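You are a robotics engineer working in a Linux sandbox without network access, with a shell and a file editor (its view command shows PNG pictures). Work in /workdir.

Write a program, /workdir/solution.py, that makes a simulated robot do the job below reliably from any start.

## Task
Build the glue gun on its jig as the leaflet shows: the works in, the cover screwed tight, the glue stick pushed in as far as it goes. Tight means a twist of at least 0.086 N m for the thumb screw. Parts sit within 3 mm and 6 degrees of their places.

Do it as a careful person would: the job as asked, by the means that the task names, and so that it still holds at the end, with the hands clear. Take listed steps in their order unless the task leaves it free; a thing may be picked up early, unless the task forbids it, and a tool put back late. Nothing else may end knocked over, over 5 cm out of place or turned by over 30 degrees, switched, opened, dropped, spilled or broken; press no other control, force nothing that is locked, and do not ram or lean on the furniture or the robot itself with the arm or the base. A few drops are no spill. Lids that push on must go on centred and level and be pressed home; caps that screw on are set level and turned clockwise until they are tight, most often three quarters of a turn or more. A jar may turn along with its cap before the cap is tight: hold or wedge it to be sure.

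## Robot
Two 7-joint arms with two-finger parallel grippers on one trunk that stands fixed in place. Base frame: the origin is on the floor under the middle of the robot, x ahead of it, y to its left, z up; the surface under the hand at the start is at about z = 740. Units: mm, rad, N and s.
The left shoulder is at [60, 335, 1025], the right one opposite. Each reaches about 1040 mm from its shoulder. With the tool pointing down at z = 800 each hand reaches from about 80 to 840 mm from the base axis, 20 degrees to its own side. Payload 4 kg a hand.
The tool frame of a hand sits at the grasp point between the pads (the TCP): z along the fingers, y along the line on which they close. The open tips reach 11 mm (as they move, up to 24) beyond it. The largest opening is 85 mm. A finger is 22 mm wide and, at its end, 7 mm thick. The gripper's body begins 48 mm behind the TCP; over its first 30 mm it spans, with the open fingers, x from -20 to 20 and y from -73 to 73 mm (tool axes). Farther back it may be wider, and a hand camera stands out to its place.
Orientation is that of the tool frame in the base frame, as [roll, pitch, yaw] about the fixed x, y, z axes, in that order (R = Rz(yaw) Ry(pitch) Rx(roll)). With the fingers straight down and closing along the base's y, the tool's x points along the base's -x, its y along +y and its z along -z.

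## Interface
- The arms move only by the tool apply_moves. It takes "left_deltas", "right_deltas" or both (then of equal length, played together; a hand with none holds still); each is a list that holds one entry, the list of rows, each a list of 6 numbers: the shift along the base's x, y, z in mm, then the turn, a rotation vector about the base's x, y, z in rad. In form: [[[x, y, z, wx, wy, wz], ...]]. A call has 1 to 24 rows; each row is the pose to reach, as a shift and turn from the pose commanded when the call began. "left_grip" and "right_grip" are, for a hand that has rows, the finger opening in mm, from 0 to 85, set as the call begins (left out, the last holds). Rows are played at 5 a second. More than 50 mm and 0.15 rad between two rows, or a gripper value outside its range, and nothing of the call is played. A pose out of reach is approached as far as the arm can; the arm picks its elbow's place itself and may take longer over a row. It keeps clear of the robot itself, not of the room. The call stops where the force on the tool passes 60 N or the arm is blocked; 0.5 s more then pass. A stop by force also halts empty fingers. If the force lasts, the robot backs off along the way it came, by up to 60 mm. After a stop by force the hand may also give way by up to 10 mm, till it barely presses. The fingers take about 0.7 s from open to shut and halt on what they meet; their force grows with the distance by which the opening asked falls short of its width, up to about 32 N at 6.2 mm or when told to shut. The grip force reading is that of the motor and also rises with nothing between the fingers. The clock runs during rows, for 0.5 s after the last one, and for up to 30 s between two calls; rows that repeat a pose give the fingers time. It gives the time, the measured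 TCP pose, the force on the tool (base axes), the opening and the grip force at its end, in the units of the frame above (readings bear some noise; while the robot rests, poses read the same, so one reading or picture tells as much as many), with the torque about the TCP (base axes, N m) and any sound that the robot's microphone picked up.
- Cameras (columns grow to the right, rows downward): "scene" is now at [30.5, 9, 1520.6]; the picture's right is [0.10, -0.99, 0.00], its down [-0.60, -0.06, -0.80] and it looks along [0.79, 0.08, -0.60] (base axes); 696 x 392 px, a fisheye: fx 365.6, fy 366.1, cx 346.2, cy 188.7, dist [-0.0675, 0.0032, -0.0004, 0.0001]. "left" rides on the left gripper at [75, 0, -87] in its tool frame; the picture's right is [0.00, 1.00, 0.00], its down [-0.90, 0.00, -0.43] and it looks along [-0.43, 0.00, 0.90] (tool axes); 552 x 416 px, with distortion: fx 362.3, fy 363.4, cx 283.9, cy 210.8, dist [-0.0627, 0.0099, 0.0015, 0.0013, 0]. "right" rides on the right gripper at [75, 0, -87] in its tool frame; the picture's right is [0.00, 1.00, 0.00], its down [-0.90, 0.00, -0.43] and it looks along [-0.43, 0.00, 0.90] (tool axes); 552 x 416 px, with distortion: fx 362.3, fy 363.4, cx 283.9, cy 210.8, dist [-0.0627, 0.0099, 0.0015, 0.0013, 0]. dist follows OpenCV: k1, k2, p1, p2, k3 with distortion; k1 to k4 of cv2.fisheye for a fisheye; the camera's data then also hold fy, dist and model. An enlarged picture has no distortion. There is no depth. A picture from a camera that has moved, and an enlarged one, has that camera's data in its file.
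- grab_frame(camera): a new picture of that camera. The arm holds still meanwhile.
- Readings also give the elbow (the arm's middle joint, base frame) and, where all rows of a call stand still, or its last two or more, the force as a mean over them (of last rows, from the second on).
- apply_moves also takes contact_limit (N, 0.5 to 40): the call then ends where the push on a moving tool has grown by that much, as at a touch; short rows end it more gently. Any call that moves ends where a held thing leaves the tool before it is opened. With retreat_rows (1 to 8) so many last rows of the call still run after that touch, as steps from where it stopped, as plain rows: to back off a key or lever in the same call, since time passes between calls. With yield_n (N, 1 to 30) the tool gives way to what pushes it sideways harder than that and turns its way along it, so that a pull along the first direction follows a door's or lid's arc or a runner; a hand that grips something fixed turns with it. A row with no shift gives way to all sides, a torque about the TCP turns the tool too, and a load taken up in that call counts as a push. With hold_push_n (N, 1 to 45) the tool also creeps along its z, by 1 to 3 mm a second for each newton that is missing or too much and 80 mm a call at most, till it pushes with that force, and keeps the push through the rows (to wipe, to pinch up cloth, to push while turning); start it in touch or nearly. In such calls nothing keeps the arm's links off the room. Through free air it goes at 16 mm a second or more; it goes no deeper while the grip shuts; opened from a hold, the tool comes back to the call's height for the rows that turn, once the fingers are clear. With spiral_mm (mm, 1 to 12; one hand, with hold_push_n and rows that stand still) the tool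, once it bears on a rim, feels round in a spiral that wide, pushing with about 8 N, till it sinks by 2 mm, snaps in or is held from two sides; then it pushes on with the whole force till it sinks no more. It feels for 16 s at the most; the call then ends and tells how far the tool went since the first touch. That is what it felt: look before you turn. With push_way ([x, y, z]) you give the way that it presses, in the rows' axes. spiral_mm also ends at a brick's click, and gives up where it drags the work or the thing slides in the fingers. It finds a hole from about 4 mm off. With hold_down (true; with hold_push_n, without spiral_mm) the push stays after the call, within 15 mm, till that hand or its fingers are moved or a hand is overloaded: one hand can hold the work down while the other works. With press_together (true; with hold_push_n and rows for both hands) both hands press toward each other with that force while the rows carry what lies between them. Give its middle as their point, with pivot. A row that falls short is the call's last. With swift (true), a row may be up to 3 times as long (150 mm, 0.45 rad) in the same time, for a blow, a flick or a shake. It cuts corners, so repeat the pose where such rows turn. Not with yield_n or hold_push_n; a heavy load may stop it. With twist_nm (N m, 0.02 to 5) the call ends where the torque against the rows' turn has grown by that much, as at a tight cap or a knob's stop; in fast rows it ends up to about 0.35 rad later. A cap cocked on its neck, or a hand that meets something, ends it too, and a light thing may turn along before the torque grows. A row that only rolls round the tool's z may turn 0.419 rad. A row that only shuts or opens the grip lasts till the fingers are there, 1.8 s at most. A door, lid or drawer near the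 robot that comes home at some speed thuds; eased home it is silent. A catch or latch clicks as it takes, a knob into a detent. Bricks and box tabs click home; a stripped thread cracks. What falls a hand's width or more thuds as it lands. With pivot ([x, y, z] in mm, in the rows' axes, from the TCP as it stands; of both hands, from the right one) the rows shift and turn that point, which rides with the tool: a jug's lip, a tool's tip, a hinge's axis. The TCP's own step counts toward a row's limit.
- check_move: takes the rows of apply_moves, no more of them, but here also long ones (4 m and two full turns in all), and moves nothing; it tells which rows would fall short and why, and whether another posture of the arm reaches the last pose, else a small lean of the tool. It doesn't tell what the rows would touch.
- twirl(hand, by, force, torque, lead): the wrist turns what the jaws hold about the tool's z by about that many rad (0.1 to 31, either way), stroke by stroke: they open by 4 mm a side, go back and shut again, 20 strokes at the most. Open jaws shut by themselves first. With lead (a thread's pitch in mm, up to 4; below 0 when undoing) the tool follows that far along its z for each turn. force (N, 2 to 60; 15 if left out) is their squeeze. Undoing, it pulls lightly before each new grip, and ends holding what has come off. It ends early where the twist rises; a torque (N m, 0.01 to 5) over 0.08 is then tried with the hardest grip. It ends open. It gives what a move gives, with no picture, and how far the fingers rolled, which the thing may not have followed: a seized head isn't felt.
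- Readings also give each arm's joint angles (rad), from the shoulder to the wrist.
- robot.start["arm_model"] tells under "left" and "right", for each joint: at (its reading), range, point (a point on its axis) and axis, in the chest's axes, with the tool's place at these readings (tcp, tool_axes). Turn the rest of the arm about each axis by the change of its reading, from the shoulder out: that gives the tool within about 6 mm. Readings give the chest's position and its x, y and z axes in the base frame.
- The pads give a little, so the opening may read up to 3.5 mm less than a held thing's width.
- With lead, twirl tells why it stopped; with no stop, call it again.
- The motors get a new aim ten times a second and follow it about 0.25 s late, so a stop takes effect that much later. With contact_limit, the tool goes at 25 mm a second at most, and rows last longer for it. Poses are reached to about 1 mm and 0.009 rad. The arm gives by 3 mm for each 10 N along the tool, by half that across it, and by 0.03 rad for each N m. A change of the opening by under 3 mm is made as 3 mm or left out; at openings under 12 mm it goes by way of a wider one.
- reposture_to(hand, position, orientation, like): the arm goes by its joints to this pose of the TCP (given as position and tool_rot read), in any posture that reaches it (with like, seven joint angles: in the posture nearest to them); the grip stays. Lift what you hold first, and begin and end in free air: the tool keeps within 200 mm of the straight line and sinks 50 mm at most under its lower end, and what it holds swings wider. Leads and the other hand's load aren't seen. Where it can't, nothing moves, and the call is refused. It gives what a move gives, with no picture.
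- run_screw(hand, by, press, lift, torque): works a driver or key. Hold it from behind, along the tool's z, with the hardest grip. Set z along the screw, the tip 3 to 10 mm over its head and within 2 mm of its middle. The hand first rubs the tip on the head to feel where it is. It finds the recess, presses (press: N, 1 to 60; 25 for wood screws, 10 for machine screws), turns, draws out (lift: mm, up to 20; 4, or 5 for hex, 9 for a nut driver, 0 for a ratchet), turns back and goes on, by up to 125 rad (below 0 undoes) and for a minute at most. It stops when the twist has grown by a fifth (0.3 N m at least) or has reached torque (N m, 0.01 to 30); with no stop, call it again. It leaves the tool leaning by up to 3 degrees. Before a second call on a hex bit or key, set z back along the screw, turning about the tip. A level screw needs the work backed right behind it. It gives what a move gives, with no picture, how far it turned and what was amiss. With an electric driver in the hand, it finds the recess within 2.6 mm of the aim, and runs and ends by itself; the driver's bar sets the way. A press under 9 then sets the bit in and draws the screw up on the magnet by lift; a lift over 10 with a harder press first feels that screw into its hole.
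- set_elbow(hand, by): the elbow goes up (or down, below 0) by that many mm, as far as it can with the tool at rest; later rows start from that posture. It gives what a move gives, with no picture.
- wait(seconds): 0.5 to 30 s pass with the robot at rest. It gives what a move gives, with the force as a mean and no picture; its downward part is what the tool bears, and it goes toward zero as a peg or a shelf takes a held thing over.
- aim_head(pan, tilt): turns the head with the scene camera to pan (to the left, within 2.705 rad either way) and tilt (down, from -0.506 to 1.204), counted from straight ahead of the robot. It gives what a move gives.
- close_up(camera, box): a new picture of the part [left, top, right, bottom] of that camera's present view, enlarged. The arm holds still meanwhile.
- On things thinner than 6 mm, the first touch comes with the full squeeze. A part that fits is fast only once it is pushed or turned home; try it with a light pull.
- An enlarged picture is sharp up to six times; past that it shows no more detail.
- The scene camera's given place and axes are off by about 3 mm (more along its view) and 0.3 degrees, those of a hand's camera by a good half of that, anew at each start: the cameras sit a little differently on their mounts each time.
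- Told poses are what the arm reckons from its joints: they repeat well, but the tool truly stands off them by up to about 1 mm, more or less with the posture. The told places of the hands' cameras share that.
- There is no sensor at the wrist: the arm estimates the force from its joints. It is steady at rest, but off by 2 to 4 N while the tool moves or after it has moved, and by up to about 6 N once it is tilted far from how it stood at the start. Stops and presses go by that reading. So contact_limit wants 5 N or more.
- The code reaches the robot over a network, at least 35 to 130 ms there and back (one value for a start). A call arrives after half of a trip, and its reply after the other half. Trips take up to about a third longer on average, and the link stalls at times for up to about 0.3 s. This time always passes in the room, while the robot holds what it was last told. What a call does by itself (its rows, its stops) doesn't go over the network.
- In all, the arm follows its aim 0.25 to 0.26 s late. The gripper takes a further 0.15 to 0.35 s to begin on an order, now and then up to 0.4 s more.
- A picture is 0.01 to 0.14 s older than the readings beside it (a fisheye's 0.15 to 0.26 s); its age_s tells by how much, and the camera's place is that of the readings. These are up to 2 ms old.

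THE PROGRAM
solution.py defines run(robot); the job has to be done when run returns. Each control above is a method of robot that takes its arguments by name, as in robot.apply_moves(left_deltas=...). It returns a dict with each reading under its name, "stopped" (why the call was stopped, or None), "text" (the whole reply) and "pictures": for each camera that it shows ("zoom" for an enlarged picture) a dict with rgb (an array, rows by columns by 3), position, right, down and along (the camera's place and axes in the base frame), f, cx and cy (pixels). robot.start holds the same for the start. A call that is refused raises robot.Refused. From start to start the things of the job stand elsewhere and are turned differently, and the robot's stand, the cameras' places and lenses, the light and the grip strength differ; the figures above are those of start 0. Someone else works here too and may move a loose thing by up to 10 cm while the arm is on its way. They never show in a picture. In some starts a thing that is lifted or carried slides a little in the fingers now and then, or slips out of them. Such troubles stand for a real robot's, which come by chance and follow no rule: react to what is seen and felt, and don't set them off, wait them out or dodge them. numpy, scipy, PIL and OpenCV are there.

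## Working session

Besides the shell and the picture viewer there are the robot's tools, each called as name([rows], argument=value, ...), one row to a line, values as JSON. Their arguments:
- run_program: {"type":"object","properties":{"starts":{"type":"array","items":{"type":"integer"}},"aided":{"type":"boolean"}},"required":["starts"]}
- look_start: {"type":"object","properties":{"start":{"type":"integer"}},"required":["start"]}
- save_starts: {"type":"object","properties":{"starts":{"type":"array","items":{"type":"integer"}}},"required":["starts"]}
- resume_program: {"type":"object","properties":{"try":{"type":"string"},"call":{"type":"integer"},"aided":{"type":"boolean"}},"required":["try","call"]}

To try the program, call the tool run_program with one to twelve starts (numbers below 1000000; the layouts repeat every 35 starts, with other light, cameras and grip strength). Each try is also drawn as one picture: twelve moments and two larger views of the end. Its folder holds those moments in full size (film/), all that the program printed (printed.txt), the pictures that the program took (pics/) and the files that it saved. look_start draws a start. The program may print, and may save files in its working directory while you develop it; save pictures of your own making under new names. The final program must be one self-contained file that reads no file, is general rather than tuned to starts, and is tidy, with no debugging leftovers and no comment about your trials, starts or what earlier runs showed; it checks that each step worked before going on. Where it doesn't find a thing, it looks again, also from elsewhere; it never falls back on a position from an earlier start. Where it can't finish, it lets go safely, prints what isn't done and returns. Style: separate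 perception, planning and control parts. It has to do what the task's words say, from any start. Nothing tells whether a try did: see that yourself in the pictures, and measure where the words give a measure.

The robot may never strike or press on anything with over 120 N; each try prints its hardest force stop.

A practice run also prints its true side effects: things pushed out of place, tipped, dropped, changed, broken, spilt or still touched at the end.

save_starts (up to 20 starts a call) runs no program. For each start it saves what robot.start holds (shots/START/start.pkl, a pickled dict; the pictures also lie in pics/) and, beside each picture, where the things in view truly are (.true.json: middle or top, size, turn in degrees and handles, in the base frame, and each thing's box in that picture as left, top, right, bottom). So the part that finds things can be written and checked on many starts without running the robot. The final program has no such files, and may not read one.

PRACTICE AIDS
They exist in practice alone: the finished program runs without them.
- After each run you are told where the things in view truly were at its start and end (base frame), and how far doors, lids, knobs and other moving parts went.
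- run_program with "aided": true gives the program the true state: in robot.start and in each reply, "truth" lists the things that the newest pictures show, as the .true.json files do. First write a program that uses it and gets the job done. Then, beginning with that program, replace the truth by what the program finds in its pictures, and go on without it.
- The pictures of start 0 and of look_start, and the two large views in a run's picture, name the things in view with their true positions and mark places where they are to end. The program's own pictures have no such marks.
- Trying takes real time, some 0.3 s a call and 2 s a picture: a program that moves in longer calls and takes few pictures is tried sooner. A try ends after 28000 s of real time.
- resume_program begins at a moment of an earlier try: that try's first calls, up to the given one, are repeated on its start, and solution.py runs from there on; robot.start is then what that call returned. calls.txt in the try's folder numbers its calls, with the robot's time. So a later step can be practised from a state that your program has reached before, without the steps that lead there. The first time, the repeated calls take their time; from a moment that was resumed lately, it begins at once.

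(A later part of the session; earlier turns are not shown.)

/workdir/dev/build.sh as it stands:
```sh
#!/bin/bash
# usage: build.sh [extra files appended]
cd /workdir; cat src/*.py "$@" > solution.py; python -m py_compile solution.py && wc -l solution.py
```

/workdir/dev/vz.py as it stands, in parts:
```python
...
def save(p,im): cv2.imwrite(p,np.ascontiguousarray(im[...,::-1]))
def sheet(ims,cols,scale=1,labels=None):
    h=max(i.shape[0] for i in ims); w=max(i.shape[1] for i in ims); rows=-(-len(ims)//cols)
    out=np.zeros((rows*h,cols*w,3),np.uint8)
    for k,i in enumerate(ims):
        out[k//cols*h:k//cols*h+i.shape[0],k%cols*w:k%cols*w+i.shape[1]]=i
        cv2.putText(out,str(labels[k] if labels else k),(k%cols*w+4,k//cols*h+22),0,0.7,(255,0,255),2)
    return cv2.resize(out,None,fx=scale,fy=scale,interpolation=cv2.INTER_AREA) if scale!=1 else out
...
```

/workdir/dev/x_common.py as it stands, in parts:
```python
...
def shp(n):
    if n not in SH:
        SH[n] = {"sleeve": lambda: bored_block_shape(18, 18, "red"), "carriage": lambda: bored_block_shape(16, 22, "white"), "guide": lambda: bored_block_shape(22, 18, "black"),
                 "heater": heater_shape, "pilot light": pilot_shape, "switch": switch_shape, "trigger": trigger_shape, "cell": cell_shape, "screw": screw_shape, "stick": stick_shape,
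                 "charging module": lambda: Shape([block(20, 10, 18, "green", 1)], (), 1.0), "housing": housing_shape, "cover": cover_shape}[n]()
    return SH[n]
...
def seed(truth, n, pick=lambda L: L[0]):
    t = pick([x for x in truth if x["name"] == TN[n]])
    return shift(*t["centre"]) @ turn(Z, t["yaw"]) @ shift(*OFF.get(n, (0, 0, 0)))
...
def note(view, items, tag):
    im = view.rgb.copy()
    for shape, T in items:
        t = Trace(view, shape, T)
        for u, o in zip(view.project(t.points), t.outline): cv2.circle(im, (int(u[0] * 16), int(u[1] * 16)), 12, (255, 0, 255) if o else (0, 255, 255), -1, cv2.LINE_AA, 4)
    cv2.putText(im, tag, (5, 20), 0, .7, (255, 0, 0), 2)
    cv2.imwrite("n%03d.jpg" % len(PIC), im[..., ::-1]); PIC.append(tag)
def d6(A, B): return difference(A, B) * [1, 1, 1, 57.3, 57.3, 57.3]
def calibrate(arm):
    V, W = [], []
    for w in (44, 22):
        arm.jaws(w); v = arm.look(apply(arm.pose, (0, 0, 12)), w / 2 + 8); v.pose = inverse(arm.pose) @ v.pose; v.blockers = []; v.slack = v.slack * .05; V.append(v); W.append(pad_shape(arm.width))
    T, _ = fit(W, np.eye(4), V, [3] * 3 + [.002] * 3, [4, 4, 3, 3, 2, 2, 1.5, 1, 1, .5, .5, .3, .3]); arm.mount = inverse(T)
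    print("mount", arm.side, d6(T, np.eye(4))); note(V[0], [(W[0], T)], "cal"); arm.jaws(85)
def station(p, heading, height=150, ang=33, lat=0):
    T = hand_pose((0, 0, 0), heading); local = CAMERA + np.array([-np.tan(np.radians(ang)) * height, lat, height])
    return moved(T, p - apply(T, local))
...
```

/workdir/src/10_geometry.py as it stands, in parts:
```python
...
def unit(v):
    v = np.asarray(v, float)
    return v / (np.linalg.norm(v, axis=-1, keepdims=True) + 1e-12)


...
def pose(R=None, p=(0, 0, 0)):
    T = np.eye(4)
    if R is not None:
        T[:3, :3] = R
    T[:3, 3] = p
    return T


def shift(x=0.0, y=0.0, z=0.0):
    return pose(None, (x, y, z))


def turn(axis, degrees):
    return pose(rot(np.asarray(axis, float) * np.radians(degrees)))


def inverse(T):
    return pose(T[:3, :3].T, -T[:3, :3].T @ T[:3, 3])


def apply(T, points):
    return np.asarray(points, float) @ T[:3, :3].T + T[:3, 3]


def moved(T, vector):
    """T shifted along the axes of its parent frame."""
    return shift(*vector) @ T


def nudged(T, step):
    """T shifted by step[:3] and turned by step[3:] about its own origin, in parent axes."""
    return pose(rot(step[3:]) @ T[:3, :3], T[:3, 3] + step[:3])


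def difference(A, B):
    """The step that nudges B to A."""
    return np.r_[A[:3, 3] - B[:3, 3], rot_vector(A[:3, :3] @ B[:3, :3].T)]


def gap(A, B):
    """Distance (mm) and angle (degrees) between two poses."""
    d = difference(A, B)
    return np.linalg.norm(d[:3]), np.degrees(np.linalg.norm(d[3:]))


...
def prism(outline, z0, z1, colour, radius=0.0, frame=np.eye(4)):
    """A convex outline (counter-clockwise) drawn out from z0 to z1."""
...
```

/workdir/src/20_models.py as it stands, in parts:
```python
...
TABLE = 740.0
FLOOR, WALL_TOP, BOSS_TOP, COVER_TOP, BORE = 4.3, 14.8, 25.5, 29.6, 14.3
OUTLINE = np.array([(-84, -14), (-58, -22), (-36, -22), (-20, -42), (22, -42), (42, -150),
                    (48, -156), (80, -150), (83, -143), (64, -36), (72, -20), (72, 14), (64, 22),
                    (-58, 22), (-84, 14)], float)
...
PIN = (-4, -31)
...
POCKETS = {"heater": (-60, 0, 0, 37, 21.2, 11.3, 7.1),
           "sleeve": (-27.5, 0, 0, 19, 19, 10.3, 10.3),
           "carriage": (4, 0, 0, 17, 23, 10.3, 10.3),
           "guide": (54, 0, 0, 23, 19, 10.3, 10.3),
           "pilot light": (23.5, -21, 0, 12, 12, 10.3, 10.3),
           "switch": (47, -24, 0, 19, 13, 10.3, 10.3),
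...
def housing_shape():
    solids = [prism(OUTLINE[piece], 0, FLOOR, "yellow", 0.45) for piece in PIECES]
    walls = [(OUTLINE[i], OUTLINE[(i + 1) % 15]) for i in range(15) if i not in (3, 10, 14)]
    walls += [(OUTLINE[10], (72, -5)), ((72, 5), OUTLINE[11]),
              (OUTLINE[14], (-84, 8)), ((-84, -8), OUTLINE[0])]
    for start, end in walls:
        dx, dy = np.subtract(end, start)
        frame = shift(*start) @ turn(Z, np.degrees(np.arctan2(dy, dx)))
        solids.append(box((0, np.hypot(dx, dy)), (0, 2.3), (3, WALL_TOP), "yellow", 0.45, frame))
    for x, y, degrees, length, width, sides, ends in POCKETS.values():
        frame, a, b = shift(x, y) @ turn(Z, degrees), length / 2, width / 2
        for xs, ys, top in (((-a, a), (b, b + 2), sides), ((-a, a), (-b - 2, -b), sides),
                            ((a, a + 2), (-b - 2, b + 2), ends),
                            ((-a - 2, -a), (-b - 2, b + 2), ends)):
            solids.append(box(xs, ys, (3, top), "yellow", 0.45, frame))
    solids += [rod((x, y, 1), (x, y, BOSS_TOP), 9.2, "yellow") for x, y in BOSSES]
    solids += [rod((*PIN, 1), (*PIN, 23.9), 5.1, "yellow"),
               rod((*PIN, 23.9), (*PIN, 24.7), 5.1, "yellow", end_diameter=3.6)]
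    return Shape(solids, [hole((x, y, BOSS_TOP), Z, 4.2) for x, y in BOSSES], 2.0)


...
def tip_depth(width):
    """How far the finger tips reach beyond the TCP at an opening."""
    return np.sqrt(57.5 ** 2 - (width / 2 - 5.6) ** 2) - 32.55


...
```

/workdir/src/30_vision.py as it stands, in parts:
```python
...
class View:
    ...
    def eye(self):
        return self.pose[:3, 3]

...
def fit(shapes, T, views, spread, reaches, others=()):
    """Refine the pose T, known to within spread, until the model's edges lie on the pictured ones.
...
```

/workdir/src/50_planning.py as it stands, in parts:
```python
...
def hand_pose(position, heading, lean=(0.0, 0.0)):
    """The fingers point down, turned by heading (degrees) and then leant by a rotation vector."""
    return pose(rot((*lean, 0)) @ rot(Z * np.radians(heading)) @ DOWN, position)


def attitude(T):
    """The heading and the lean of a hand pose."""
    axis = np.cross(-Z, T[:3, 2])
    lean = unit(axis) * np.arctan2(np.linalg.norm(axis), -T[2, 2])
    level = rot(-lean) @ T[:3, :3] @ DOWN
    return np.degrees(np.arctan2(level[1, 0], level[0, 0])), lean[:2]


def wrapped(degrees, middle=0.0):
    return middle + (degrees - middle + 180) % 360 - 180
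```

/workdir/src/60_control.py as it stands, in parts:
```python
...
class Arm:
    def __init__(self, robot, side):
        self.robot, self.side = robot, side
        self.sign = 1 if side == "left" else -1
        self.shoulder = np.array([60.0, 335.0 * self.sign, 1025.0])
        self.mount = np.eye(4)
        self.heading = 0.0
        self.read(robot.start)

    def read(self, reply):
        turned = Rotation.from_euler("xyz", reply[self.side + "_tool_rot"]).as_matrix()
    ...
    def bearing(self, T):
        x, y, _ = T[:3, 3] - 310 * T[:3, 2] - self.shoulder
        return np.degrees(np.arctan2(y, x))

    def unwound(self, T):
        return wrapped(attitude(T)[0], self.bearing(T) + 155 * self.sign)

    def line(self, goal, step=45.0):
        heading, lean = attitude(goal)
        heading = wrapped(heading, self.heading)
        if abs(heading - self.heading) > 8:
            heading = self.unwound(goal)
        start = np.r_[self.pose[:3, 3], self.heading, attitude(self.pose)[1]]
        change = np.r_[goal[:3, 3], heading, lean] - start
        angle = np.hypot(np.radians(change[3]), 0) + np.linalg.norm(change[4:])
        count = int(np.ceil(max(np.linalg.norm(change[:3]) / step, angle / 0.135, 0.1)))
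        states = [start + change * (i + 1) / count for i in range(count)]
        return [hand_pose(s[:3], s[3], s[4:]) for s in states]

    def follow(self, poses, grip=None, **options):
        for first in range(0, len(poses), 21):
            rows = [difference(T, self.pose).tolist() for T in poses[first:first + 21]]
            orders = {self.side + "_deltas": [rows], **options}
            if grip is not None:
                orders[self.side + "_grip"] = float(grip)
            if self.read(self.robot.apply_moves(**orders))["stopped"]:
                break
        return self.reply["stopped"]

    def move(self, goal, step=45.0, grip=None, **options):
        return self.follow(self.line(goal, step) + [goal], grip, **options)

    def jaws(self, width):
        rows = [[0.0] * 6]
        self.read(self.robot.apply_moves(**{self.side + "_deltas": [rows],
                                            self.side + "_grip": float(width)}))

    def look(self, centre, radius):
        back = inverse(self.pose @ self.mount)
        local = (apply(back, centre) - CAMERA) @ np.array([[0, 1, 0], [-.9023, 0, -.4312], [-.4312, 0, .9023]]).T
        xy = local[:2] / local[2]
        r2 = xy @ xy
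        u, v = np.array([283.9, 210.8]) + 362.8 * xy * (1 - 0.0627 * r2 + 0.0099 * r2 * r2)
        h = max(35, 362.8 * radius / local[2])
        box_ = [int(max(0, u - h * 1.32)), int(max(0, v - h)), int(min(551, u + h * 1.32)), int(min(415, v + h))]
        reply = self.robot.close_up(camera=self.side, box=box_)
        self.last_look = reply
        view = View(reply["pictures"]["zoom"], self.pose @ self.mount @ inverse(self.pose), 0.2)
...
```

```bash
cd /workdir
python - <<'E'
p='src/60_control.py'; s=open(p).read()
s=s.replace('''        self.read(robot.start)
''','''        self.read(robot.start)
        self.aim, self.samples = self.pose, 8
''')
a=s.index('    def line('); b=s.index('    def move(')
s=s[:a]+'''    def line(self, goal, step=45.0):
        heading, lean = attitude(goal)
        heading = wrapped(heading, self.heading)
        if abs(heading - self.heading) > 8:
            heading = self.unwound(goal)
        now, leaning = attitude(self.aim)
        start = np.r_[self.aim[:3, 3], wrapped(now, self.heading), leaning]
        change = np.r_[goal[:3, 3], heading, lean] - start
        angle = abs(np.radians(change[3])) + np.linalg.norm(change[4:])
        count = int(np.ceil(max(np.linalg.norm(change[:3]) / step, angle / 0.135, 0.1)))
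        states = [start + change * (i + 1) / count for i in range(count)]
        return [hand_pose(s[:3], s[3], s[4:]) for s in states]

    def resync(self):
        self.aim, self.samples = self.pose, 1

    def follow(self, poses, grip=None, **options):
        for first in range(0, len(poses), 21):
            part = poses[first:first + 21]
            orders = {self.side + "_deltas": [[difference(T, self.aim).tolist() for T in part]]}
            if grip is not None:
                orders[self.side + "_grip"] = float(grip)
            before = self.aim
            stopped = self.read(self.robot.apply_moves(**orders, **options))["stopped"]
            self.aim = part[-1]
            distance, angle = gap(self.pose, self.aim)
            if stopped and "row's line" in stopped:
                way = difference(self.aim, before)
                share = difference(self.pose, before)[:3] @ way[:3] / (way[:3] @ way[:3] + 1e-9)
                self.aim = nudged(before, way * share)
                self.samples = min(self.samples, 4)
            elif stopped or distance > 3 or angle > 1.5:
                self.resync()
            elif not options:
                self.samples = min(self.samples + 1, 12)
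                self.aim = nudged(self.aim, difference(self.pose, self.aim) / self.samples)
            if stopped:
                return stopped
        return None

'''+s[b:]
open(p,'w').write(s)
E
cat > dev/x2.py <<'E'
GR = {"sleeve": (90, 18, (0, 0, 1.5), 14.3), "heater": (0, 20, (0, 0, 1.5), 14.3), "guide": (0, 18, (0, 0, 1.5), 14.3), "carriage": (0, 22, (0, 0, 1.5), 14.3),
      "pilot light": (90, 11, (0, -3, 2), 13.8), "switch": (0, 7, (0, 0, 14), 11.3), "trigger": (-65, 13, (0, 0, 2.5), 13.3), "charging module": (0, 10, (0, 0, 2.5), 13.3), "cell": (0, 18, (0, 0, -3), 13.3)}
GR["cell"] = (90, 18, (0, 0, -3), 13.3)
def over(arm, T, z=850):
    up = moved(arm.aim, (0, 0, max(0, z - arm.aim[2, 3]))); arm.move(up) if z - arm.aim[2, 3] > 3 else 0
    arm.move(moved(T, (0, 0, max(0, z - T[2, 3]))))
    if T[2, 3] < z: arm.move(T, step=20)
def margin(arm, T): return abs(wrapped(attitude(T)[0] - arm.bearing(T), 155 * arm.sign) - 120 * arm.sign)
def measure(arm, name, T, r, spread=(2, 2, 1, .03, .03, .1), hs=(10, 90), height=165):
    V = []
    for h in hs:
        az = arm.bearing(hand_pose(T[:3, 3], 0)); over(arm, station(T[:3, 3], az + h * arm.sign, height, 25), 830); V.append(arm.look(T[:3, 3], r))
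    F, own = fit(shp(name), T, V, spread, [3, 3, 2, 2, 1.5, 1, 1, .6, .4, .3]); note(V[-1], [(shp(name), F)], name)
    print(name, "fit-seed", d6(F, T), "own", [o[:3] for o in own]); return F, V
def inhand(arm, name, rel, gun, r=45, placed=()):
    c = (arm.pose @ rel)[:3, 3]; v = arm.look(c - (0, 0, 8), r); v.slack = v.slack * .01
    P, _ = fit(shp(name), arm.pose @ rel, [v], (1, 1, .4, .02, .02, .02), [2, 1.5, 1, 1, .6, .4, .3])
    G, _ = fit(shp("housing"), gun, [v], (1, 1, .5, .003, .003, .005), [1.5, 1, .6, .4, .3], [(shp(name), P, .7)] + [(shp(n), gun @ S, 1) for n, S in placed])
    note(v, [(shp(name), P), (shp("housing"), G)], name + " in hand"); print(" in hand", d6(inverse(arm.pose) @ P, rel), "gun", d6(G, gun))
    return inverse(arm.pose) @ P, G
def run(robot):
    L, R = Arm(robot, "left"), Arm(robot, "right"); truth = robot.start["truth"]
    calibrate(L); R.move(hand_pose((400, -420, 1050), 0)); truth = truth + robot.grab_frame(camera="scene")["truth"]
    gun, _ = measure(L, "housing", seed(truth, "housing") @ shift(0, 0, 0), 110, (2, 2, 1, .005, .005, .02), (40, 130), 200); print(gun); placed = []
    for name, (hd, w, off, z) in GR.items():
        x, y, a = POCKETS[name][:3] if name in POCKETS else (*PIN, 0); S = shift(x, y, z) @ turn(Z, a)
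        T0 = seed(truth, name)
        if name == "cell": T0 = T0
        T, V = measure(L, name, T0, 42 if name in ("heater", "trigger", "cell") else 22, (2, 2, 1, .03, .03, .1))
        if name == "cell":
            T = pose(np.c_[unit(np.cross(T[:3, 1], Z)), T[:3, 1], np.cross(unit(np.cross(T[:3, 1], Z)), T[:3, 1])], T[:3, 3]); hd = 90
        syms = [np.eye(4)] if name in ("heater", "trigger") else [np.eye(4), turn(Z, 180)]
        opts = [(hand_pose(np.add(off, (0, 0, tip_depth(w))), hd + k), s) for k in (0, 180) for s in syms]
        G, s = min(opts, key=lambda o: max(margin(L, T @ o[1] @ o[0]), margin(L, gun @ S @ o[0]))); T = T @ s; pick = T @ G
        L.jaws(w + 12); over(L, moved(pick, (0, 0, 25)), 830); st = L.move(pick, step=8, contact_limit=8); e = d6(L.pose, pick); L.jaws(0)
        print(" picked", st, "err", e, "w", L.width, L.reply["left_grasp_force"], "call heading", round(L.heading)); rel = inverse(L.pose) @ T; rel[1, 3] = inverse(G)[1, 3]
        L.move(moved(L.aim, (0, 0, 20)), step=10); hover = 24 if name == "trigger" else 16; extra = 4.5 if name == "cell" else 0
        over(L, moved(gun @ S @ inverse(rel), (0, 0, hover)), 835)
        rel, g = inhand(L, name, rel, gun, placed=placed); goal = g @ S @ inverse(rel)
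        L.move(moved(goal, (0, 0, hover - 3))); print(" before descent", d6(L.pose @ rel, g @ S), L.force)
        st = L.move(moved(goal, (0, 0, extra - (0 if extra else 2))), step=3, contact_limit=10); print(" descent", bool(st), d6(L.pose @ rel, g @ S), L.force, L.width)
        L.jaws(max(w + 4, 12.5)); L.move(moved(L.aim, (0, 0, 30)), step=10); L.jaws(60); v = L.look((g @ S)[:3, 3], 40)
        P, _ = fit(shp(name), g @ S, [v], (1, 1, 1, .03, .03, .03), [3, 2, 1, .6, .4], [(shp("housing"), g, .3)] + [(shp(n), gun @ q, 1) for n, q in placed]); note(v, [(shp(name), P)], name + " seated"); print(" seated", d6(P, g @ S))
        placed.append((name, S))
    over(L, station(apply(gun, (10, -50, 10)), 20, 220, 25)); note(L.look(apply(gun, (10, -50, 10)), 110), [], "all"); L.move(hand_pose((400, 420, 1050), 0))
E
sed -i 's/hd = 90$/hd = 90/' dev/x2.py; dev/build.sh dev/x_common.py dev/x2.py
cat > dev/show.py <<'E'
import sys,glob,cv2,numpy as np; sys.path.insert(0,'/workdir/dev'); import vz
# show.py RUN cols scale idx...
d=sorted(glob.glob('/workdir/runs/*'))[-1] if sys.argv[1]=='last' else glob.glob(f'/workdir/runs/{sys.argv[1]}*')[0]
fs=sorted(glob.glob(d+'/n*.jpg')); idx=[]
for a in sys.argv[4:]: idx+=list(range(*map(int,a.split(':')))) if ':' in a else [int(a)]
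idx=[i for i in (idx or range(len(fs))) if i<len(fs)]
vz.save('/tmp/a.png',vz.sheet([cv2.imread(fs[i])[...,::-1] for i in idx],int(sys.argv[2]),float(sys.argv[3]),['%50d'%i for i in idx])); print(d,len(fs))
E
```

```text
703 solution.py
```

run_program(starts=[6], aided=true)

```text
start 6: the program crashed; ended at 7 s after 7 calls; force stops 0; side effects: none; picture: runs/012_start6/film.png
truly, at the start (base frame, mm): heater middle [753.0, 282.0, 758.0], turned -90.0 degrees; red stick sleeve middle [641.0, 361.0, 758.0], turned -4.0 degrees; white feed carriage middle [702.0, 325.0, 758.0], turned 71.0 degrees; black stick guide middle [711.0, 253.0, 758.0], turned -26.0 degrees; glue gun trigger middle [511.0, 240.0, 748.0], turned 92.0 degrees; power switch middle [747.0, 389.0, 762.0], turned 112.0 degrees; pilot light module middle [774.0, 371.0, 761.0], turned -89.0 degrees; battery cell middle [623.0, 311.0, 757.0], turned -90.0 degrees; charging module middle [671.0, 369.0, 757.0], turned -98.0 degrees; glue gun cover middle [666.0, -179.0, 755.0], turned -90.0 degrees; long glue stick middle [799.0, -175.0, 763.0], turned -90.0 degrees; thumb screw middle [741.0, -66.0, 748.0], turned -43.0 degrees; thumb screw middle [593.0, -145.0, 761.0], turned -90.0 degrees; thumb screw middle [504.0, -222.0, 748.0], turned -67.0 degrees; right gun parts board middle [688.0, -175.0, 752.0], turned -90.0 degrees; left gun parts board middle [678.0, 310.0, 748.0], turned -90.0 degrees
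truly, at the end (base frame, mm): heater middle [753.0, 282.0, 758.0], turned -90.0 degrees; red stick sleeve middle [641.0, 361.0, 758.0], turned -4.0 degrees; white feed carriage middle [702.0, 325.0, 758.0], turned 71.0 degrees; black stick guide middle [711.0, 253.0, 758.0], turned -26.0 degrees; glue gun trigger middle [511.0, 240.0, 748.0], turned 92.0 degrees; power switch middle [747.0, 389.0, 762.0], turned 112.0 degrees; pilot light module middle [774.0, 371.0, 761.0], turned -89.0 degrees; battery cell middle [623.0, 311.0, 757.0], turned -90.0 degrees; charging module middle [671.0, 369.0, 757.0], turned -98.0 degrees; glue gun cover middle [666.0, -179.0, 755.0], turned -90.0 degrees; long glue stick middle [799.0, -175.0, 763.0], turned -90.0 degrees; thumb screw middle [741.0, -66.0, 748.0], turned -43.0 degrees; thumb screw middle [593.0, -145.0, 761.0], turned -90.0 degrees; thumb screw middle [504.0, -222.0, 748.0], turned -67.0 degrees; left gun parts board middle [678.0, 310.0, 748.0], turned -90.0 degrees; glue gun jig middle [678.0, 80.0, 750.0], turned -90.0 degrees
mount left [-0.12 -0.55 -0.17  0.02 -0.03 -0.13]
Traceback (most recent call last):
  File "solution.py", line 682, in run
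    gun, _ = measure(L, "housing", seed(truth, "housing") @ shift(0, 0, 0), 110, (2, 2, 1, .005, .005, .02), (40, 130), 200); print(gun); placed = []
                                   ~~~~^^^^^^^^^^^^^^^^^^
  File "solution.py", line 633, in seed
    t = pick([x for x in truth if x["name"] == TN[n]])
  File "solution.py", line 632, in <lambda>
    def seed(truth, n, pick=lambda L: L[0]):
                                      ~^^^
IndexError: list index out of range
```

```bash
cd /workdir && sed -i 's/calibrate(L); R.move(hand_pose((400, -420, 1050), 0));/calibrate(L); R.move(hand_pose((400, -420, 1050), 0)); L.move(hand_pose((400, 420, 1050), 0));/' dev/x2.py && dev/build.sh dev/x_common.py dev/x2.py
```

```text
703 solution.py
```

run_program(starts=[6], aided=true)

```text
start 6: the program crashed; ended at 9 s after 8 calls; force stops 0; side effects: none; picture: runs/013_start6/film.png
truly, at the start (base frame, mm): heater middle [753.0, 282.0, 758.0], turned -90.0 degrees; red stick sleeve middle [641.0, 361.0, 758.0], turned -4.0 degrees; white feed carriage middle [702.0, 325.0, 758.0], turned 71.0 degrees; black stick guide middle [711.0, 253.0, 758.0], turned -26.0 degrees; glue gun trigger middle [511.0, 240.0, 748.0], turned 92.0 degrees; power switch middle [747.0, 389.0, 762.0], turned 112.0 degrees; pilot light module middle [774.0, 371.0, 761.0], turned -89.0 degrees; battery cell middle [623.0, 311.0, 757.0], turned -90.0 degrees; charging module middle [671.0, 369.0, 757.0], turned -98.0 degrees; glue gun cover middle [666.0, -179.0, 755.0], turned -90.0 degrees; long glue stick middle [799.0, -175.0, 763.0], turned -90.0 degrees; thumb screw middle [741.0, -66.0, 748.0], turned -43.0 degrees; thumb screw middle [593.0, -145.0, 761.0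], turned -90.0 degrees; thumb screw middle [504.0, -222.0, 748.0], turned -67.0 degrees; right gun parts board middle [688.0, -175.0, 752.0], turned -90.0 degrees; left gun parts board middle [678.0, 310.0, 748.0], turned -90.0 degrees
truly, at the end (base frame, mm): heater middle [753.0, 282.0, 758.0], turned -90.0 degrees; red stick sleeve middle [641.0, 361.0, 758.0], turned -4.0 degrees; white feed carriage middle [702.0, 325.0, 758.0], turned 71.0 degrees; black stick guide middle [711.0, 253.0, 758.0], turned -26.0 degrees; glue gun trigger middle [511.0, 240.0, 748.0], turned 92.0 degrees; power switch middle [747.0, 389.0, 762.0], turned 112.0 degrees; pilot light module middle [774.0, 371.0, 761.0], turned -89.0 degrees; battery cell middle [623.0, 311.0, 757.0], turned -90.0 degrees; charging module middle [671.0, 369.0, 757.0], turned -98.0 degrees; glue gun cover middle [666.0, -179.0, 755.0], turned -90.0 degrees; long glue stick middle [799.0, -175.0, 763.0], turned -90.0 degrees; thumb screw middle [741.0, -66.0, 748.0], turned -43.0 degrees; thumb screw middle [593.0, -145.0, 761.0], turned -90.0 degrees; thumb screw middle [504.0, -222.0, 748.0], turned -67.0 degrees; yellow backdrop cloth middle [682.0, -558.0, 767.0], its own corners [[619.0, -453.0, 741.0], [684.0, -514.0, 741.0], [743.0, -611.0, 769.0], [721.0, -504.0, 757.0]], 18% lying open; left gun parts board middle [678.0, 310.0, 748.0], turned -90.0 degrees
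mount left [-0.12 -0.55 -0.17  0.02 -0.03 -0.13]
Traceback (most recent call last):
  File "solution.py", line 682, in run
    gun, _ = measure(L, "housing", seed(truth, "housing") @ shift(0, 0, 0), 110, (2, 2, 1, .005, .005, .02), (40, 130), 200); print(gun); placed = []
                                   ~~~~^^^^^^^^^^^^^^^^^^
  File "solution.py", line 633, in seed
    t = pick([x for x in truth if x["name"] == TN[n]])
  File "solution.py", line 632, in <lambda>
    def seed(truth, n, pick=lambda L: L[0]):
                                      ~^^^
IndexError: list index out of range
```

```bash
cd /workdir && sed -i 's/seed(truth, "housing") @ shift(0, 0, 0)/shift(740, 72, 752) @ turn(Z, -90)/' dev/x2.py && dev/build.sh dev/x_common.py dev/x2.py
```

```text
703 solution.py
```

run_program(starts=[6], aided=true)

```text
start 6: the program ran to its end; ended at 290 s after 210 calls; force stops 0; side effects: none; picture: runs/014_start6/film.png
truly, at the start (base frame, mm): heater middle [753.0, 282.0, 758.0], turned -90.0 degrees; red stick sleeve middle [641.0, 361.0, 758.0], turned -4.0 degrees; white feed carriage middle [702.0, 325.0, 758.0], turned 71.0 degrees; black stick guide middle [711.0, 253.0, 758.0], turned -26.0 degrees; glue gun trigger middle [511.0, 240.0, 748.0], turned 92.0 degrees; power switch middle [747.0, 389.0, 762.0], turned 112.0 degrees; pilot light module middle [774.0, 371.0, 761.0], turned -89.0 degrees; battery cell middle [623.0, 311.0, 757.0], turned -90.0 degrees; charging module middle [671.0, 369.0, 757.0], turned -98.0 degrees; glue gun cover middle [666.0, -179.0, 755.0], turned -90.0 degrees; long glue stick middle [799.0, -175.0, 763.0], turned -90.0 degrees; thumb screw middle [741.0, -66.0, 748.0], turned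 -43.0 degrees; thumb screw middle [593.0, -145.0, 761.0], turned -90.0 degrees; thumb screw middle [504.0, -222.0, 748.0], turned -67.0 degrees; right gun parts board middle [688.0, -175.0, 752.0], turned -90.0 degrees; left gun parts board middle [678.0, 310.0, 748.0], turned -90.0 degrees
truly, at the end (base frame, mm): heater middle [740.0, 148.0, 767.0], turned -90.0 degrees; red stick sleeve middle [739.0, 100.0, 767.0], turned 90.0 degrees; white feed carriage middle [740.0, 68.0, 767.0], turned 90.0 degrees; black stick guide middle [739.0, 42.0, 770.0], turned -88.0 degrees; glue gun trigger middle [687.0, 69.0, 765.0], turned -86.0 degrees; power switch middle [716.0, 25.0, 771.0], turned 90.0 degrees; pilot light module middle [719.0, 48.0, 770.0], turned -90.0 degrees; battery cell middle [666.0, 21.0, 771.0], turned 100.0 degrees; charging module middle [618.0, 13.0, 766.0], turned -80.0 degrees; glue gun cover middle [666.0, -179.0, 755.0], turned -90.0 degrees; long glue stick middle [799.0, -175.0, 763.0], turned -90.0 degrees; thumb screw middle [741.0, -66.0, 748.0], turned -43.0 degrees; thumb screw middle [593.0, -145.0, 761.0], turned -90.0 degrees; thumb screw middle [504.0, -222.0, 748.0], turned -67.0 degrees; yellow backdrop cloth middle [682.0, -558.0, 767.0], its own corners [[619.0, -453.0, 741.0], [684.0, -514.0, 741.0], [743.0, -611.0, 769.0], [721.0, -504.0, 757.0]], 18% lying open; left gun parts board middle [678.0, 310.0, 748.0], turned -90.0 degrees
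4 -0.12  0.1 ] [-2.1 -0.5  5.6] 22.1
 seated [ 0.57 -0.04  0.35  0.76  0.28  0.44]
pilot light fit-seed [ 0.2   0.44 -0.25  0.66  0.02  0.89] own [array([-0.01,  0.01, -0.01]), array([ 0.01, -0.01, -0.  ])]
 picked None err [ 0.79 -0.03 -0.35  0.11  0.11 -0.  ] w 11.3 20.3 call heading 182
 in hand [ 0.35  0.42  0.05 -0.27  0.14  0.03] gun [ 0.32 -0.32  0.15 -0.02  0.17  0.05]
 before descent [-0.1  -0.47 13.12  0.04  0.2  -0.29] [-0.7  0.1  1.2]
 descent False [ 0.65 -0.64  0.72  0.09  0.08 -0.24] [-2.1  0.8  4.9] 11.3
 seated [-0.08 -0.33  0.36  0.25 -1.31  0.42]
switch fit-seed [ 0.35  0.19 -0.45 -0.16 -0.17 -0.64] own [array([0.17, 0.01, 0.03]), array([-0.16, -0.01, -0.04])]
 picked None err [-0.14 -0.3  -0.46 -0.07 -0.02 -0.06] w 7.2 19.2 call heading 111
 in hand [-0.12  0.3   0.12 -0.01 -0.58  0.04] gun [ 0.2  -0.18  0.52  0.13  0.1  -0.02]
 before descent [ 0.43 -0.04 13.47  0.21 -0.02 -0.01] [-0.7 -0.1  1.3]
 descent False [ 0.37 -0.15  0.47 -0.25 -0.08 -0.12] [-2.1  0.1  4. ] 6.7
 seated [ 0.41  0.07  0.65 -1.96  0.59  0.57]
trigger fit-seed [ 0.26  0.37  0.39 -0.67  2.9   0.48] own [array([0.08, 0.08, 0.06]), array([-0.08, -0.08, -0.04])]
 picked None err [-0.04  0.35  0.01 -0.12 -0.02  0.01] w 12.5 19.8 call heading 207
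 in hand [ 0.12 -0.79 -0.01 -0.11 -0.06 -0.36] gun [ 0.17 -0.06  0.27 -0.03 -0.01  0.07]
 before descent [ 0.01  0.37 20.66 -0.01 -0.13  0.32] [-1.6  0.   0.7]
 descent False [ 0.21 -0.33 -0.04 -0.01 -0.13  0.32] [-0.5 -0.2  4.9] 12.5
 seated [ 0.15 -0.14 -0.67  0.03  2.08  2.05]
charging module fit-seed [-0.02  0.08 -0.16  0.92  2.17  1.49] own [array([0.17, 0.07, 0.07]), array([-0.17, -0.07, -0.07])]
 picked None err [-0.23 -0.16 -0.27 -0.33  0.16 -0.08] w 10.1 19.8 call heading 83
 in hand [-0.27  0.02  0.04  0.05  0.07 -0.07] gun [-0.5   0.03  0.63  0.06  0.11  0.1 ]
 before descent [ 0.28  0.01 13.16 -0.19 -0.41 -0.03] [-2.1 -0.5  2.1]
 descent True [ 0.62 -0.18  2.96 -0.17  0.13 -0.03] [-1.7  0.5  3. ] 10.1
 seated [ 0.23 -0.59  0.44 -0.53  0.43 -1.68]
cell fit-seed [ 0.17  0.22 -0.95  0.23 -0.23  0.01] own [array([0.03, 0.16, 0.04]), array([-0.03, -0.16, -0.08])]
 picked None err [ 0.52 -0.42 -0.3  -0.21 -0.06 -0.12] w 18.0 19.8 call heading 180
 in hand [ 0.03  0.07  0.24 -0.   -0.39  0.04] gun [-0.16 -0.16  0.27 -0.04  0.06  0.13]
 before descent [ 0.29 -0.03 13.02 -0.24  0.17 -0.13] [-2.3  0.  -0.1]
 descent False [ 0.49 -0.33  5.02 -0.24  0.17 -0.24] [-1.5 -1.   3.1] 17.5
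 seated [ 0.6   0.01  3.65  0.16 -1.04 -0.17]
```

```bash
cd /workdir && cat $(ls -d runs/* | tail -1)/printed.txt | cut -c1-200; python dev/show.py last 5 0.6
```

```text
mount left [-0.12 -0.55 -0.17  0.02 -0.03 -0.13]
housing fit-seed [ 0.51  0.03 -0.63 -0.02 -0.22 -0.02] own [array([0.14, 0.06, 0.  ]), array([-0.14, -0.06, -0.03])]
[[ -0.     1.    -0.   740.51]
 [ -1.    -0.     0.    72.03]
 [  0.     0.     1.   751.37]
 [  0.     0.     0.     1.  ]]
sleeve fit-seed [ 0.12  0.21 -0.33  0.14 -0.03 -0.26] own [array([-0.  , -0.09, -0.01]), array([ 0.01,  0.09, -0.  ])]
 picked None err [-0.41  0.05 -0.42  0.16  0.22  0.24] w 18.0 20.0 call heading 86
 in hand [ 0.54  0.67  0.16  0.04 -0.14  0.11] gun [-0.19 -0.19 -0.04 -0.01  0.19  0.11]
 before descent [-0.42 -0.41 13.    0.21  0.02  0.08] [-1.3  0.1  1.1]
 descent False [ 0.23 -0.36  0.8   0.1  -0.09  0.08] [-2.  -0.5  6.1] 18.0
 seated [ 0.13  0.22  0.94 -1.12 -0.3  -0.13]
heater fit-seed [ 0.18 -0.39 -0.59  0.09  0.17 -0.03] own [array([ 0.1 , -0.06, -0.04]), array([-0.09,  0.06,  0.02])]
 picked None err [-0.16  0.33  0.    0.25 -0.07  0.19] w 19.9 20.4 call heading 90
 in hand [ 0.4   0.48  0.29 -0.03  0.12 -0.1 ] gun [-0.21 -0.07  0.04  0.01  0.04  0.04]
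 before descent [ 0.09  0.11 13.12 -0.07 -0.15  0.04] [-0.6 -1.2  1.1]
 descent False [ 0.49 -0.26  0.42 -0.01 -0.15  0.04] [-2.2  0.4  5.3] 19.9
 seated [0.59 0.62 0.11 0.61 0.27 0.07]
guide fit-seed [ 0.34  0.27 -0.61  0.24  0.21 -0.03] own [array([ 0.  , -0.09, -0.03]), array([0.  , 0.09, 0.01])]
 picked None err [-0.04  0.64  0.37 -0.35  0.29 -0.16] w 18.0 19.3 call heading 154
 in hand [-0.15 -0.05  0.05  0.01  0.27 -0.06] gun [ 0.09  0.17 -0.12  0.08  0.15 -0.14]
 before descent [-6.5  23.81 30.95 -0.84 -1.08  5.97] [-1.6 -0.2  0.1]
 descent False [-7.27 17.28 21.35 -0.45 -1.17  4.25] [-1.1  0.1  1.2] 18.0
 seated [ 0.74 -0.77 -0.06  0.64  1.93  0.22]
carriage fit-seed [ 0.29  0.16 -0.42  0.1  -0.    0.18] own [array([-0.02,  0.03,  0.01]), array([ 0.02, -0.03, -0.02])]
 picked None err [-0.09  0.39 -0.08 -0.13 -0.09  0.24] w 22.1 19.9 call heading 71
 in hand [-0.1  -0.05  0.01 -0.08 -0.15  0.1 ] gun [ 0.21  0.1  -0.03  0.03  0.05 -0.15]
 before descent [-0.03 -0.06 12.13  0.24 -0.    0.1 ] [-1.4 -0.3  0.9]
 descent False [ 0.72 -0.16  0.73  0.24 -0.12  0.1 ] [-2.1 -0.5  5.6] 22.1
 seated [ 0.57 -0.04  0.35  0.76  0.28  0.44]
pilot light fit-seed [ 0.2   0.44 -0.25  0.66  0.02  0.89] own [array([-0.01,  0.01, -0.01]), array([ 0.01, -0.01, -0.  ])]
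 picked None err [ 0.79 -0.03 -0.35  0.11  0.11 -0.  ] w 11.3 20.3 call heading 182
 in hand [ 0.35  0.42  0.05 -0.27  0.14  0.03] gun [ 0.32 -0.32  0.15 -0.02  0.17  0.05]
 before descent [-0.1  -0.47 13.12  0.04  0.2  -0.29] [-0.7  0.1  1.2]
 descent False [ 0.65 -0.64  0.72  0.09  0.08 -0.24] [-2.1  0.8  4.9] 11.3
 seated [-0.08 -0.33  0.36  0.25 -1.31  0.42]
switch fit-seed [ 0.35  0.19 -0.45 -0.16 -0.17 -0.64] own [array([0.17, 0.01, 0.03]), array([-0.16, -0.01, -0.04])]
 picked None err [-0.14 -0.3  -0.46 -0.07 -0.02 -0.06] w 7.2 19.2 call heading 111
 in hand [-0.12  0.3   0.12 -0.01 -0.58  0.04] gun [ 0.2  -0.18  0.52  0.13  0.1  -0.02]
 before descent [ 0.43 -0.04 13.47  0.21 -0.02 -0.01] [-0.7 -0.1  1.3]
 descent False [ 0.37 -0.15  0.47 -0.25 -0.08 -0.12] [-2.1  0.1  4. ] 6.7
 seated [ 0.41  0.07  0.65 -1.96  0.59  0.57]
trigger fit-seed [ 0.26  0.37  0.39 -0.67  2.9   0.48] own [array([0.08, 0.08, 0.06]), array([-0.08, -0.08, -0.04])]
 picked None err [-0.04  0.35  0.01 -0.12 -0.02  0.01] w 12.5 19.8 call heading 207
 in hand [ 0.12 -0.79 -0.01 -0.11 -0.06 -0.36] gun [ 0.17 -0.06  0.27 -0.03 -0.01  0.07]
 before descent [ 0.01  0.37 20.66 -0.01 -0.13  0.32] [-1.6  0.   0.7]
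 descent False [ 0.21 -0.33 -0.04 -0.01 -0.13  0.32] [-0.5 -0.2  4.9] 12.5
 seated [ 0.15 -0.14 -0.67  0.03  2.08  2.05]
charging module fit-seed [-0.02  0.08 -0.16  0.92  2.17  1.49] own [array([0.17, 0.07, 0.07]), array([-0.17, -0.07, -0.07])]
 picked None err [-0.23 -0.16 -0.27 -0.33  0.16 -0.08] w 10.1 19.8 call heading 83
 in hand [-0.27  0.02  0.04  0.05  0.07 -0.07] gun [-0.5   0.03  0.63  0.06  0.11  0.1 ]
 before descent [ 0.28  0.01 13.16 -0.19 -0.41 -0.03] [-2.1 -0.5  2.1]
 descent True [ 0.62 -0.18  2.96 -0.17  0.13 -0.03] [-1.7  0.5  3. ] 10.1
 seated [ 0.23 -0.59  0.44 -0.53  0.43 -1.68]
cell fit-seed [ 0.17  0.22 -0.95  0.23 -0.23  0.01] own [array([0.03, 0.16, 0.04]), array([-0.03, -0.16, -0.08])]
 picked None err [ 0.52 -0.42 -0.3  -0.21 -0.06 -0.12] w 18.0 19.8 call heading 180
 in hand [ 0.03  0.07  0.24 -0.   -0.39  0.04] gun [-0.16 -0.16  0.27 -0.04  0.06  0.13]
 before descent [ 0.29 -0.03 13.02 -0.24  0.17 -0.13] [-2.3  0.  -0.1]
 descent False [ 0.49 -0.33  5.02 -0.24  0.17 -0.24] [-1.5 -1.   3.1] 17.5
 seated [ 0.6   0.01  3.65  0.16 -1.04 -0.17]
/workdir/runs/014_start6 30
```

View /tmp/a.png

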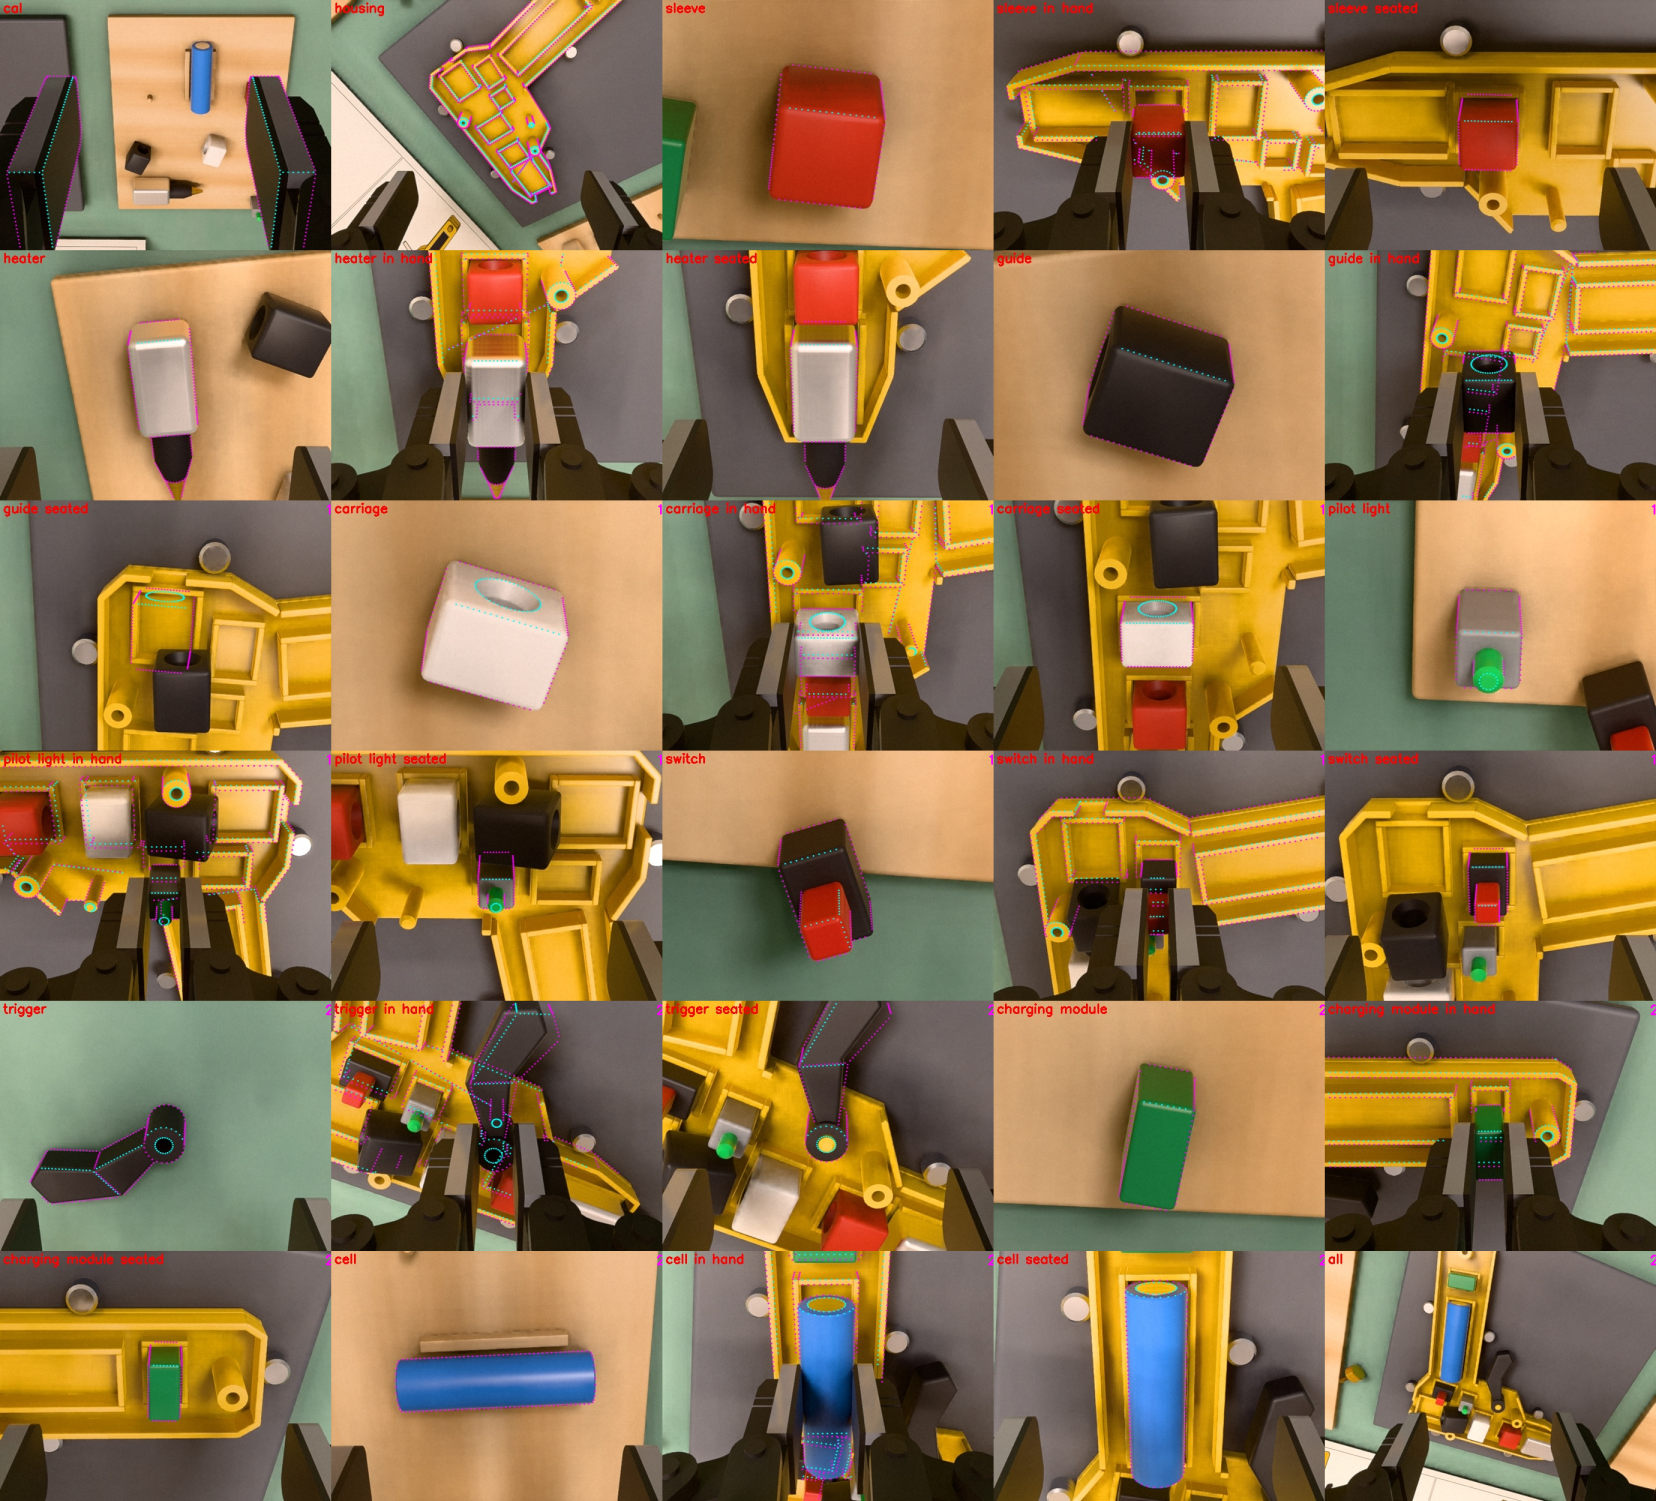

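```bash
cd /workdir && sed -n 55,80p runs/014_start6/calls.txt | cut -c1-260
```

```text
55 71.7 s apply_moves
56 74.9 s apply_moves
57 74.9 s close_up
58 77.9 s apply_moves
59 78.0 s close_up
60 79.5 s apply_moves
61 82.2 s apply_moves
62 83.4 s apply_moves
63 85.2 s apply_moves
64 86.4 s apply_moves
65 87.5 s apply_moves
66 88.5 s apply_moves
67 91.1 s apply_moves
68 91.9 s apply_moves
69 92.0 s close_up
70 93.3 s apply_moves
71 95.4 s apply_moves
72 96.6 s apply_moves
73 98.2 s apply_moves
74 99.8 s apply_moves
75 99.8 s close_up
76 103.1 s apply_moves
77 103.2 s close_up
78 106.2 s apply_moves
79 106.2 s close_up
80 107.5 s apply_moves
```

```bash
cd /workdir
python - <<'E'
p='src/20_models.py'; s=open(p).read()
s=s.replace('prism(OUTLINE[piece], 0, FLOOR, "yellow", 0.45)','prism(OUTLINE[piece], 0, 4.3, "yellow")').replace('= 4.3, 14.8, 25.5, 29.6, 14.3','= 4.9, 14.8, 25.5, 29.6, 14.9')
open(p,'w').write(s)
p='dev/x2.py'; s=open(p).read()
s=s.replace('"guide": (0, 18, (0, 0, 1.5), 14.3)','"guide": (90, 22, (0, 0, 3), 14.3)').replace('S = shift(x, y, z) @','S = shift(x, y, z + .6) @')
s=s.replace('''T = T @ s; pick = T @ G
''','''T = T @ s; pick = T @ G
        if name == "guide":
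            G = hand_pose(off, 90) @ turn(Y, -12) @ shift(z=-tip_depth(w)); pick = T @ G
''')
a=s.index('def run(robot)'); open('dev/x2h.py','w').write(s[:a]); open(p,'w').write(s[a:])
E
cat >> dev/x2.py <<'E'
    S = dict(placed)["cell"]; top = apply(gun @ S, (0, 0, 9)); L.jaws(0); P = hand_pose(top + (0, 0, tip_depth(0)), 100); over(L, moved(P, (0, 0, 12)))
    for d in (0, -2, -4, -6, -8, -10):
        st = L.move(moved(P, (0, 0, d)), step=3, contact_limit=35); print("press", d, bool(st), d6(L.pose, P)[:3], L.force, [l for l in L.reply["text"].split("\n") if "sound" in l or "click" in l])
    L.move(moved(P, (0, 0, 40))); L.jaws(60); note(L.look(top, 45), [(shp("cell"), gun @ S)], "cell pressed"); over(L, hand_pose((400, 420, 1050), 0))
E
dev/build.sh dev/x_common.py dev/x2h.py dev/x2.py
```

```text
709 solution.py
```

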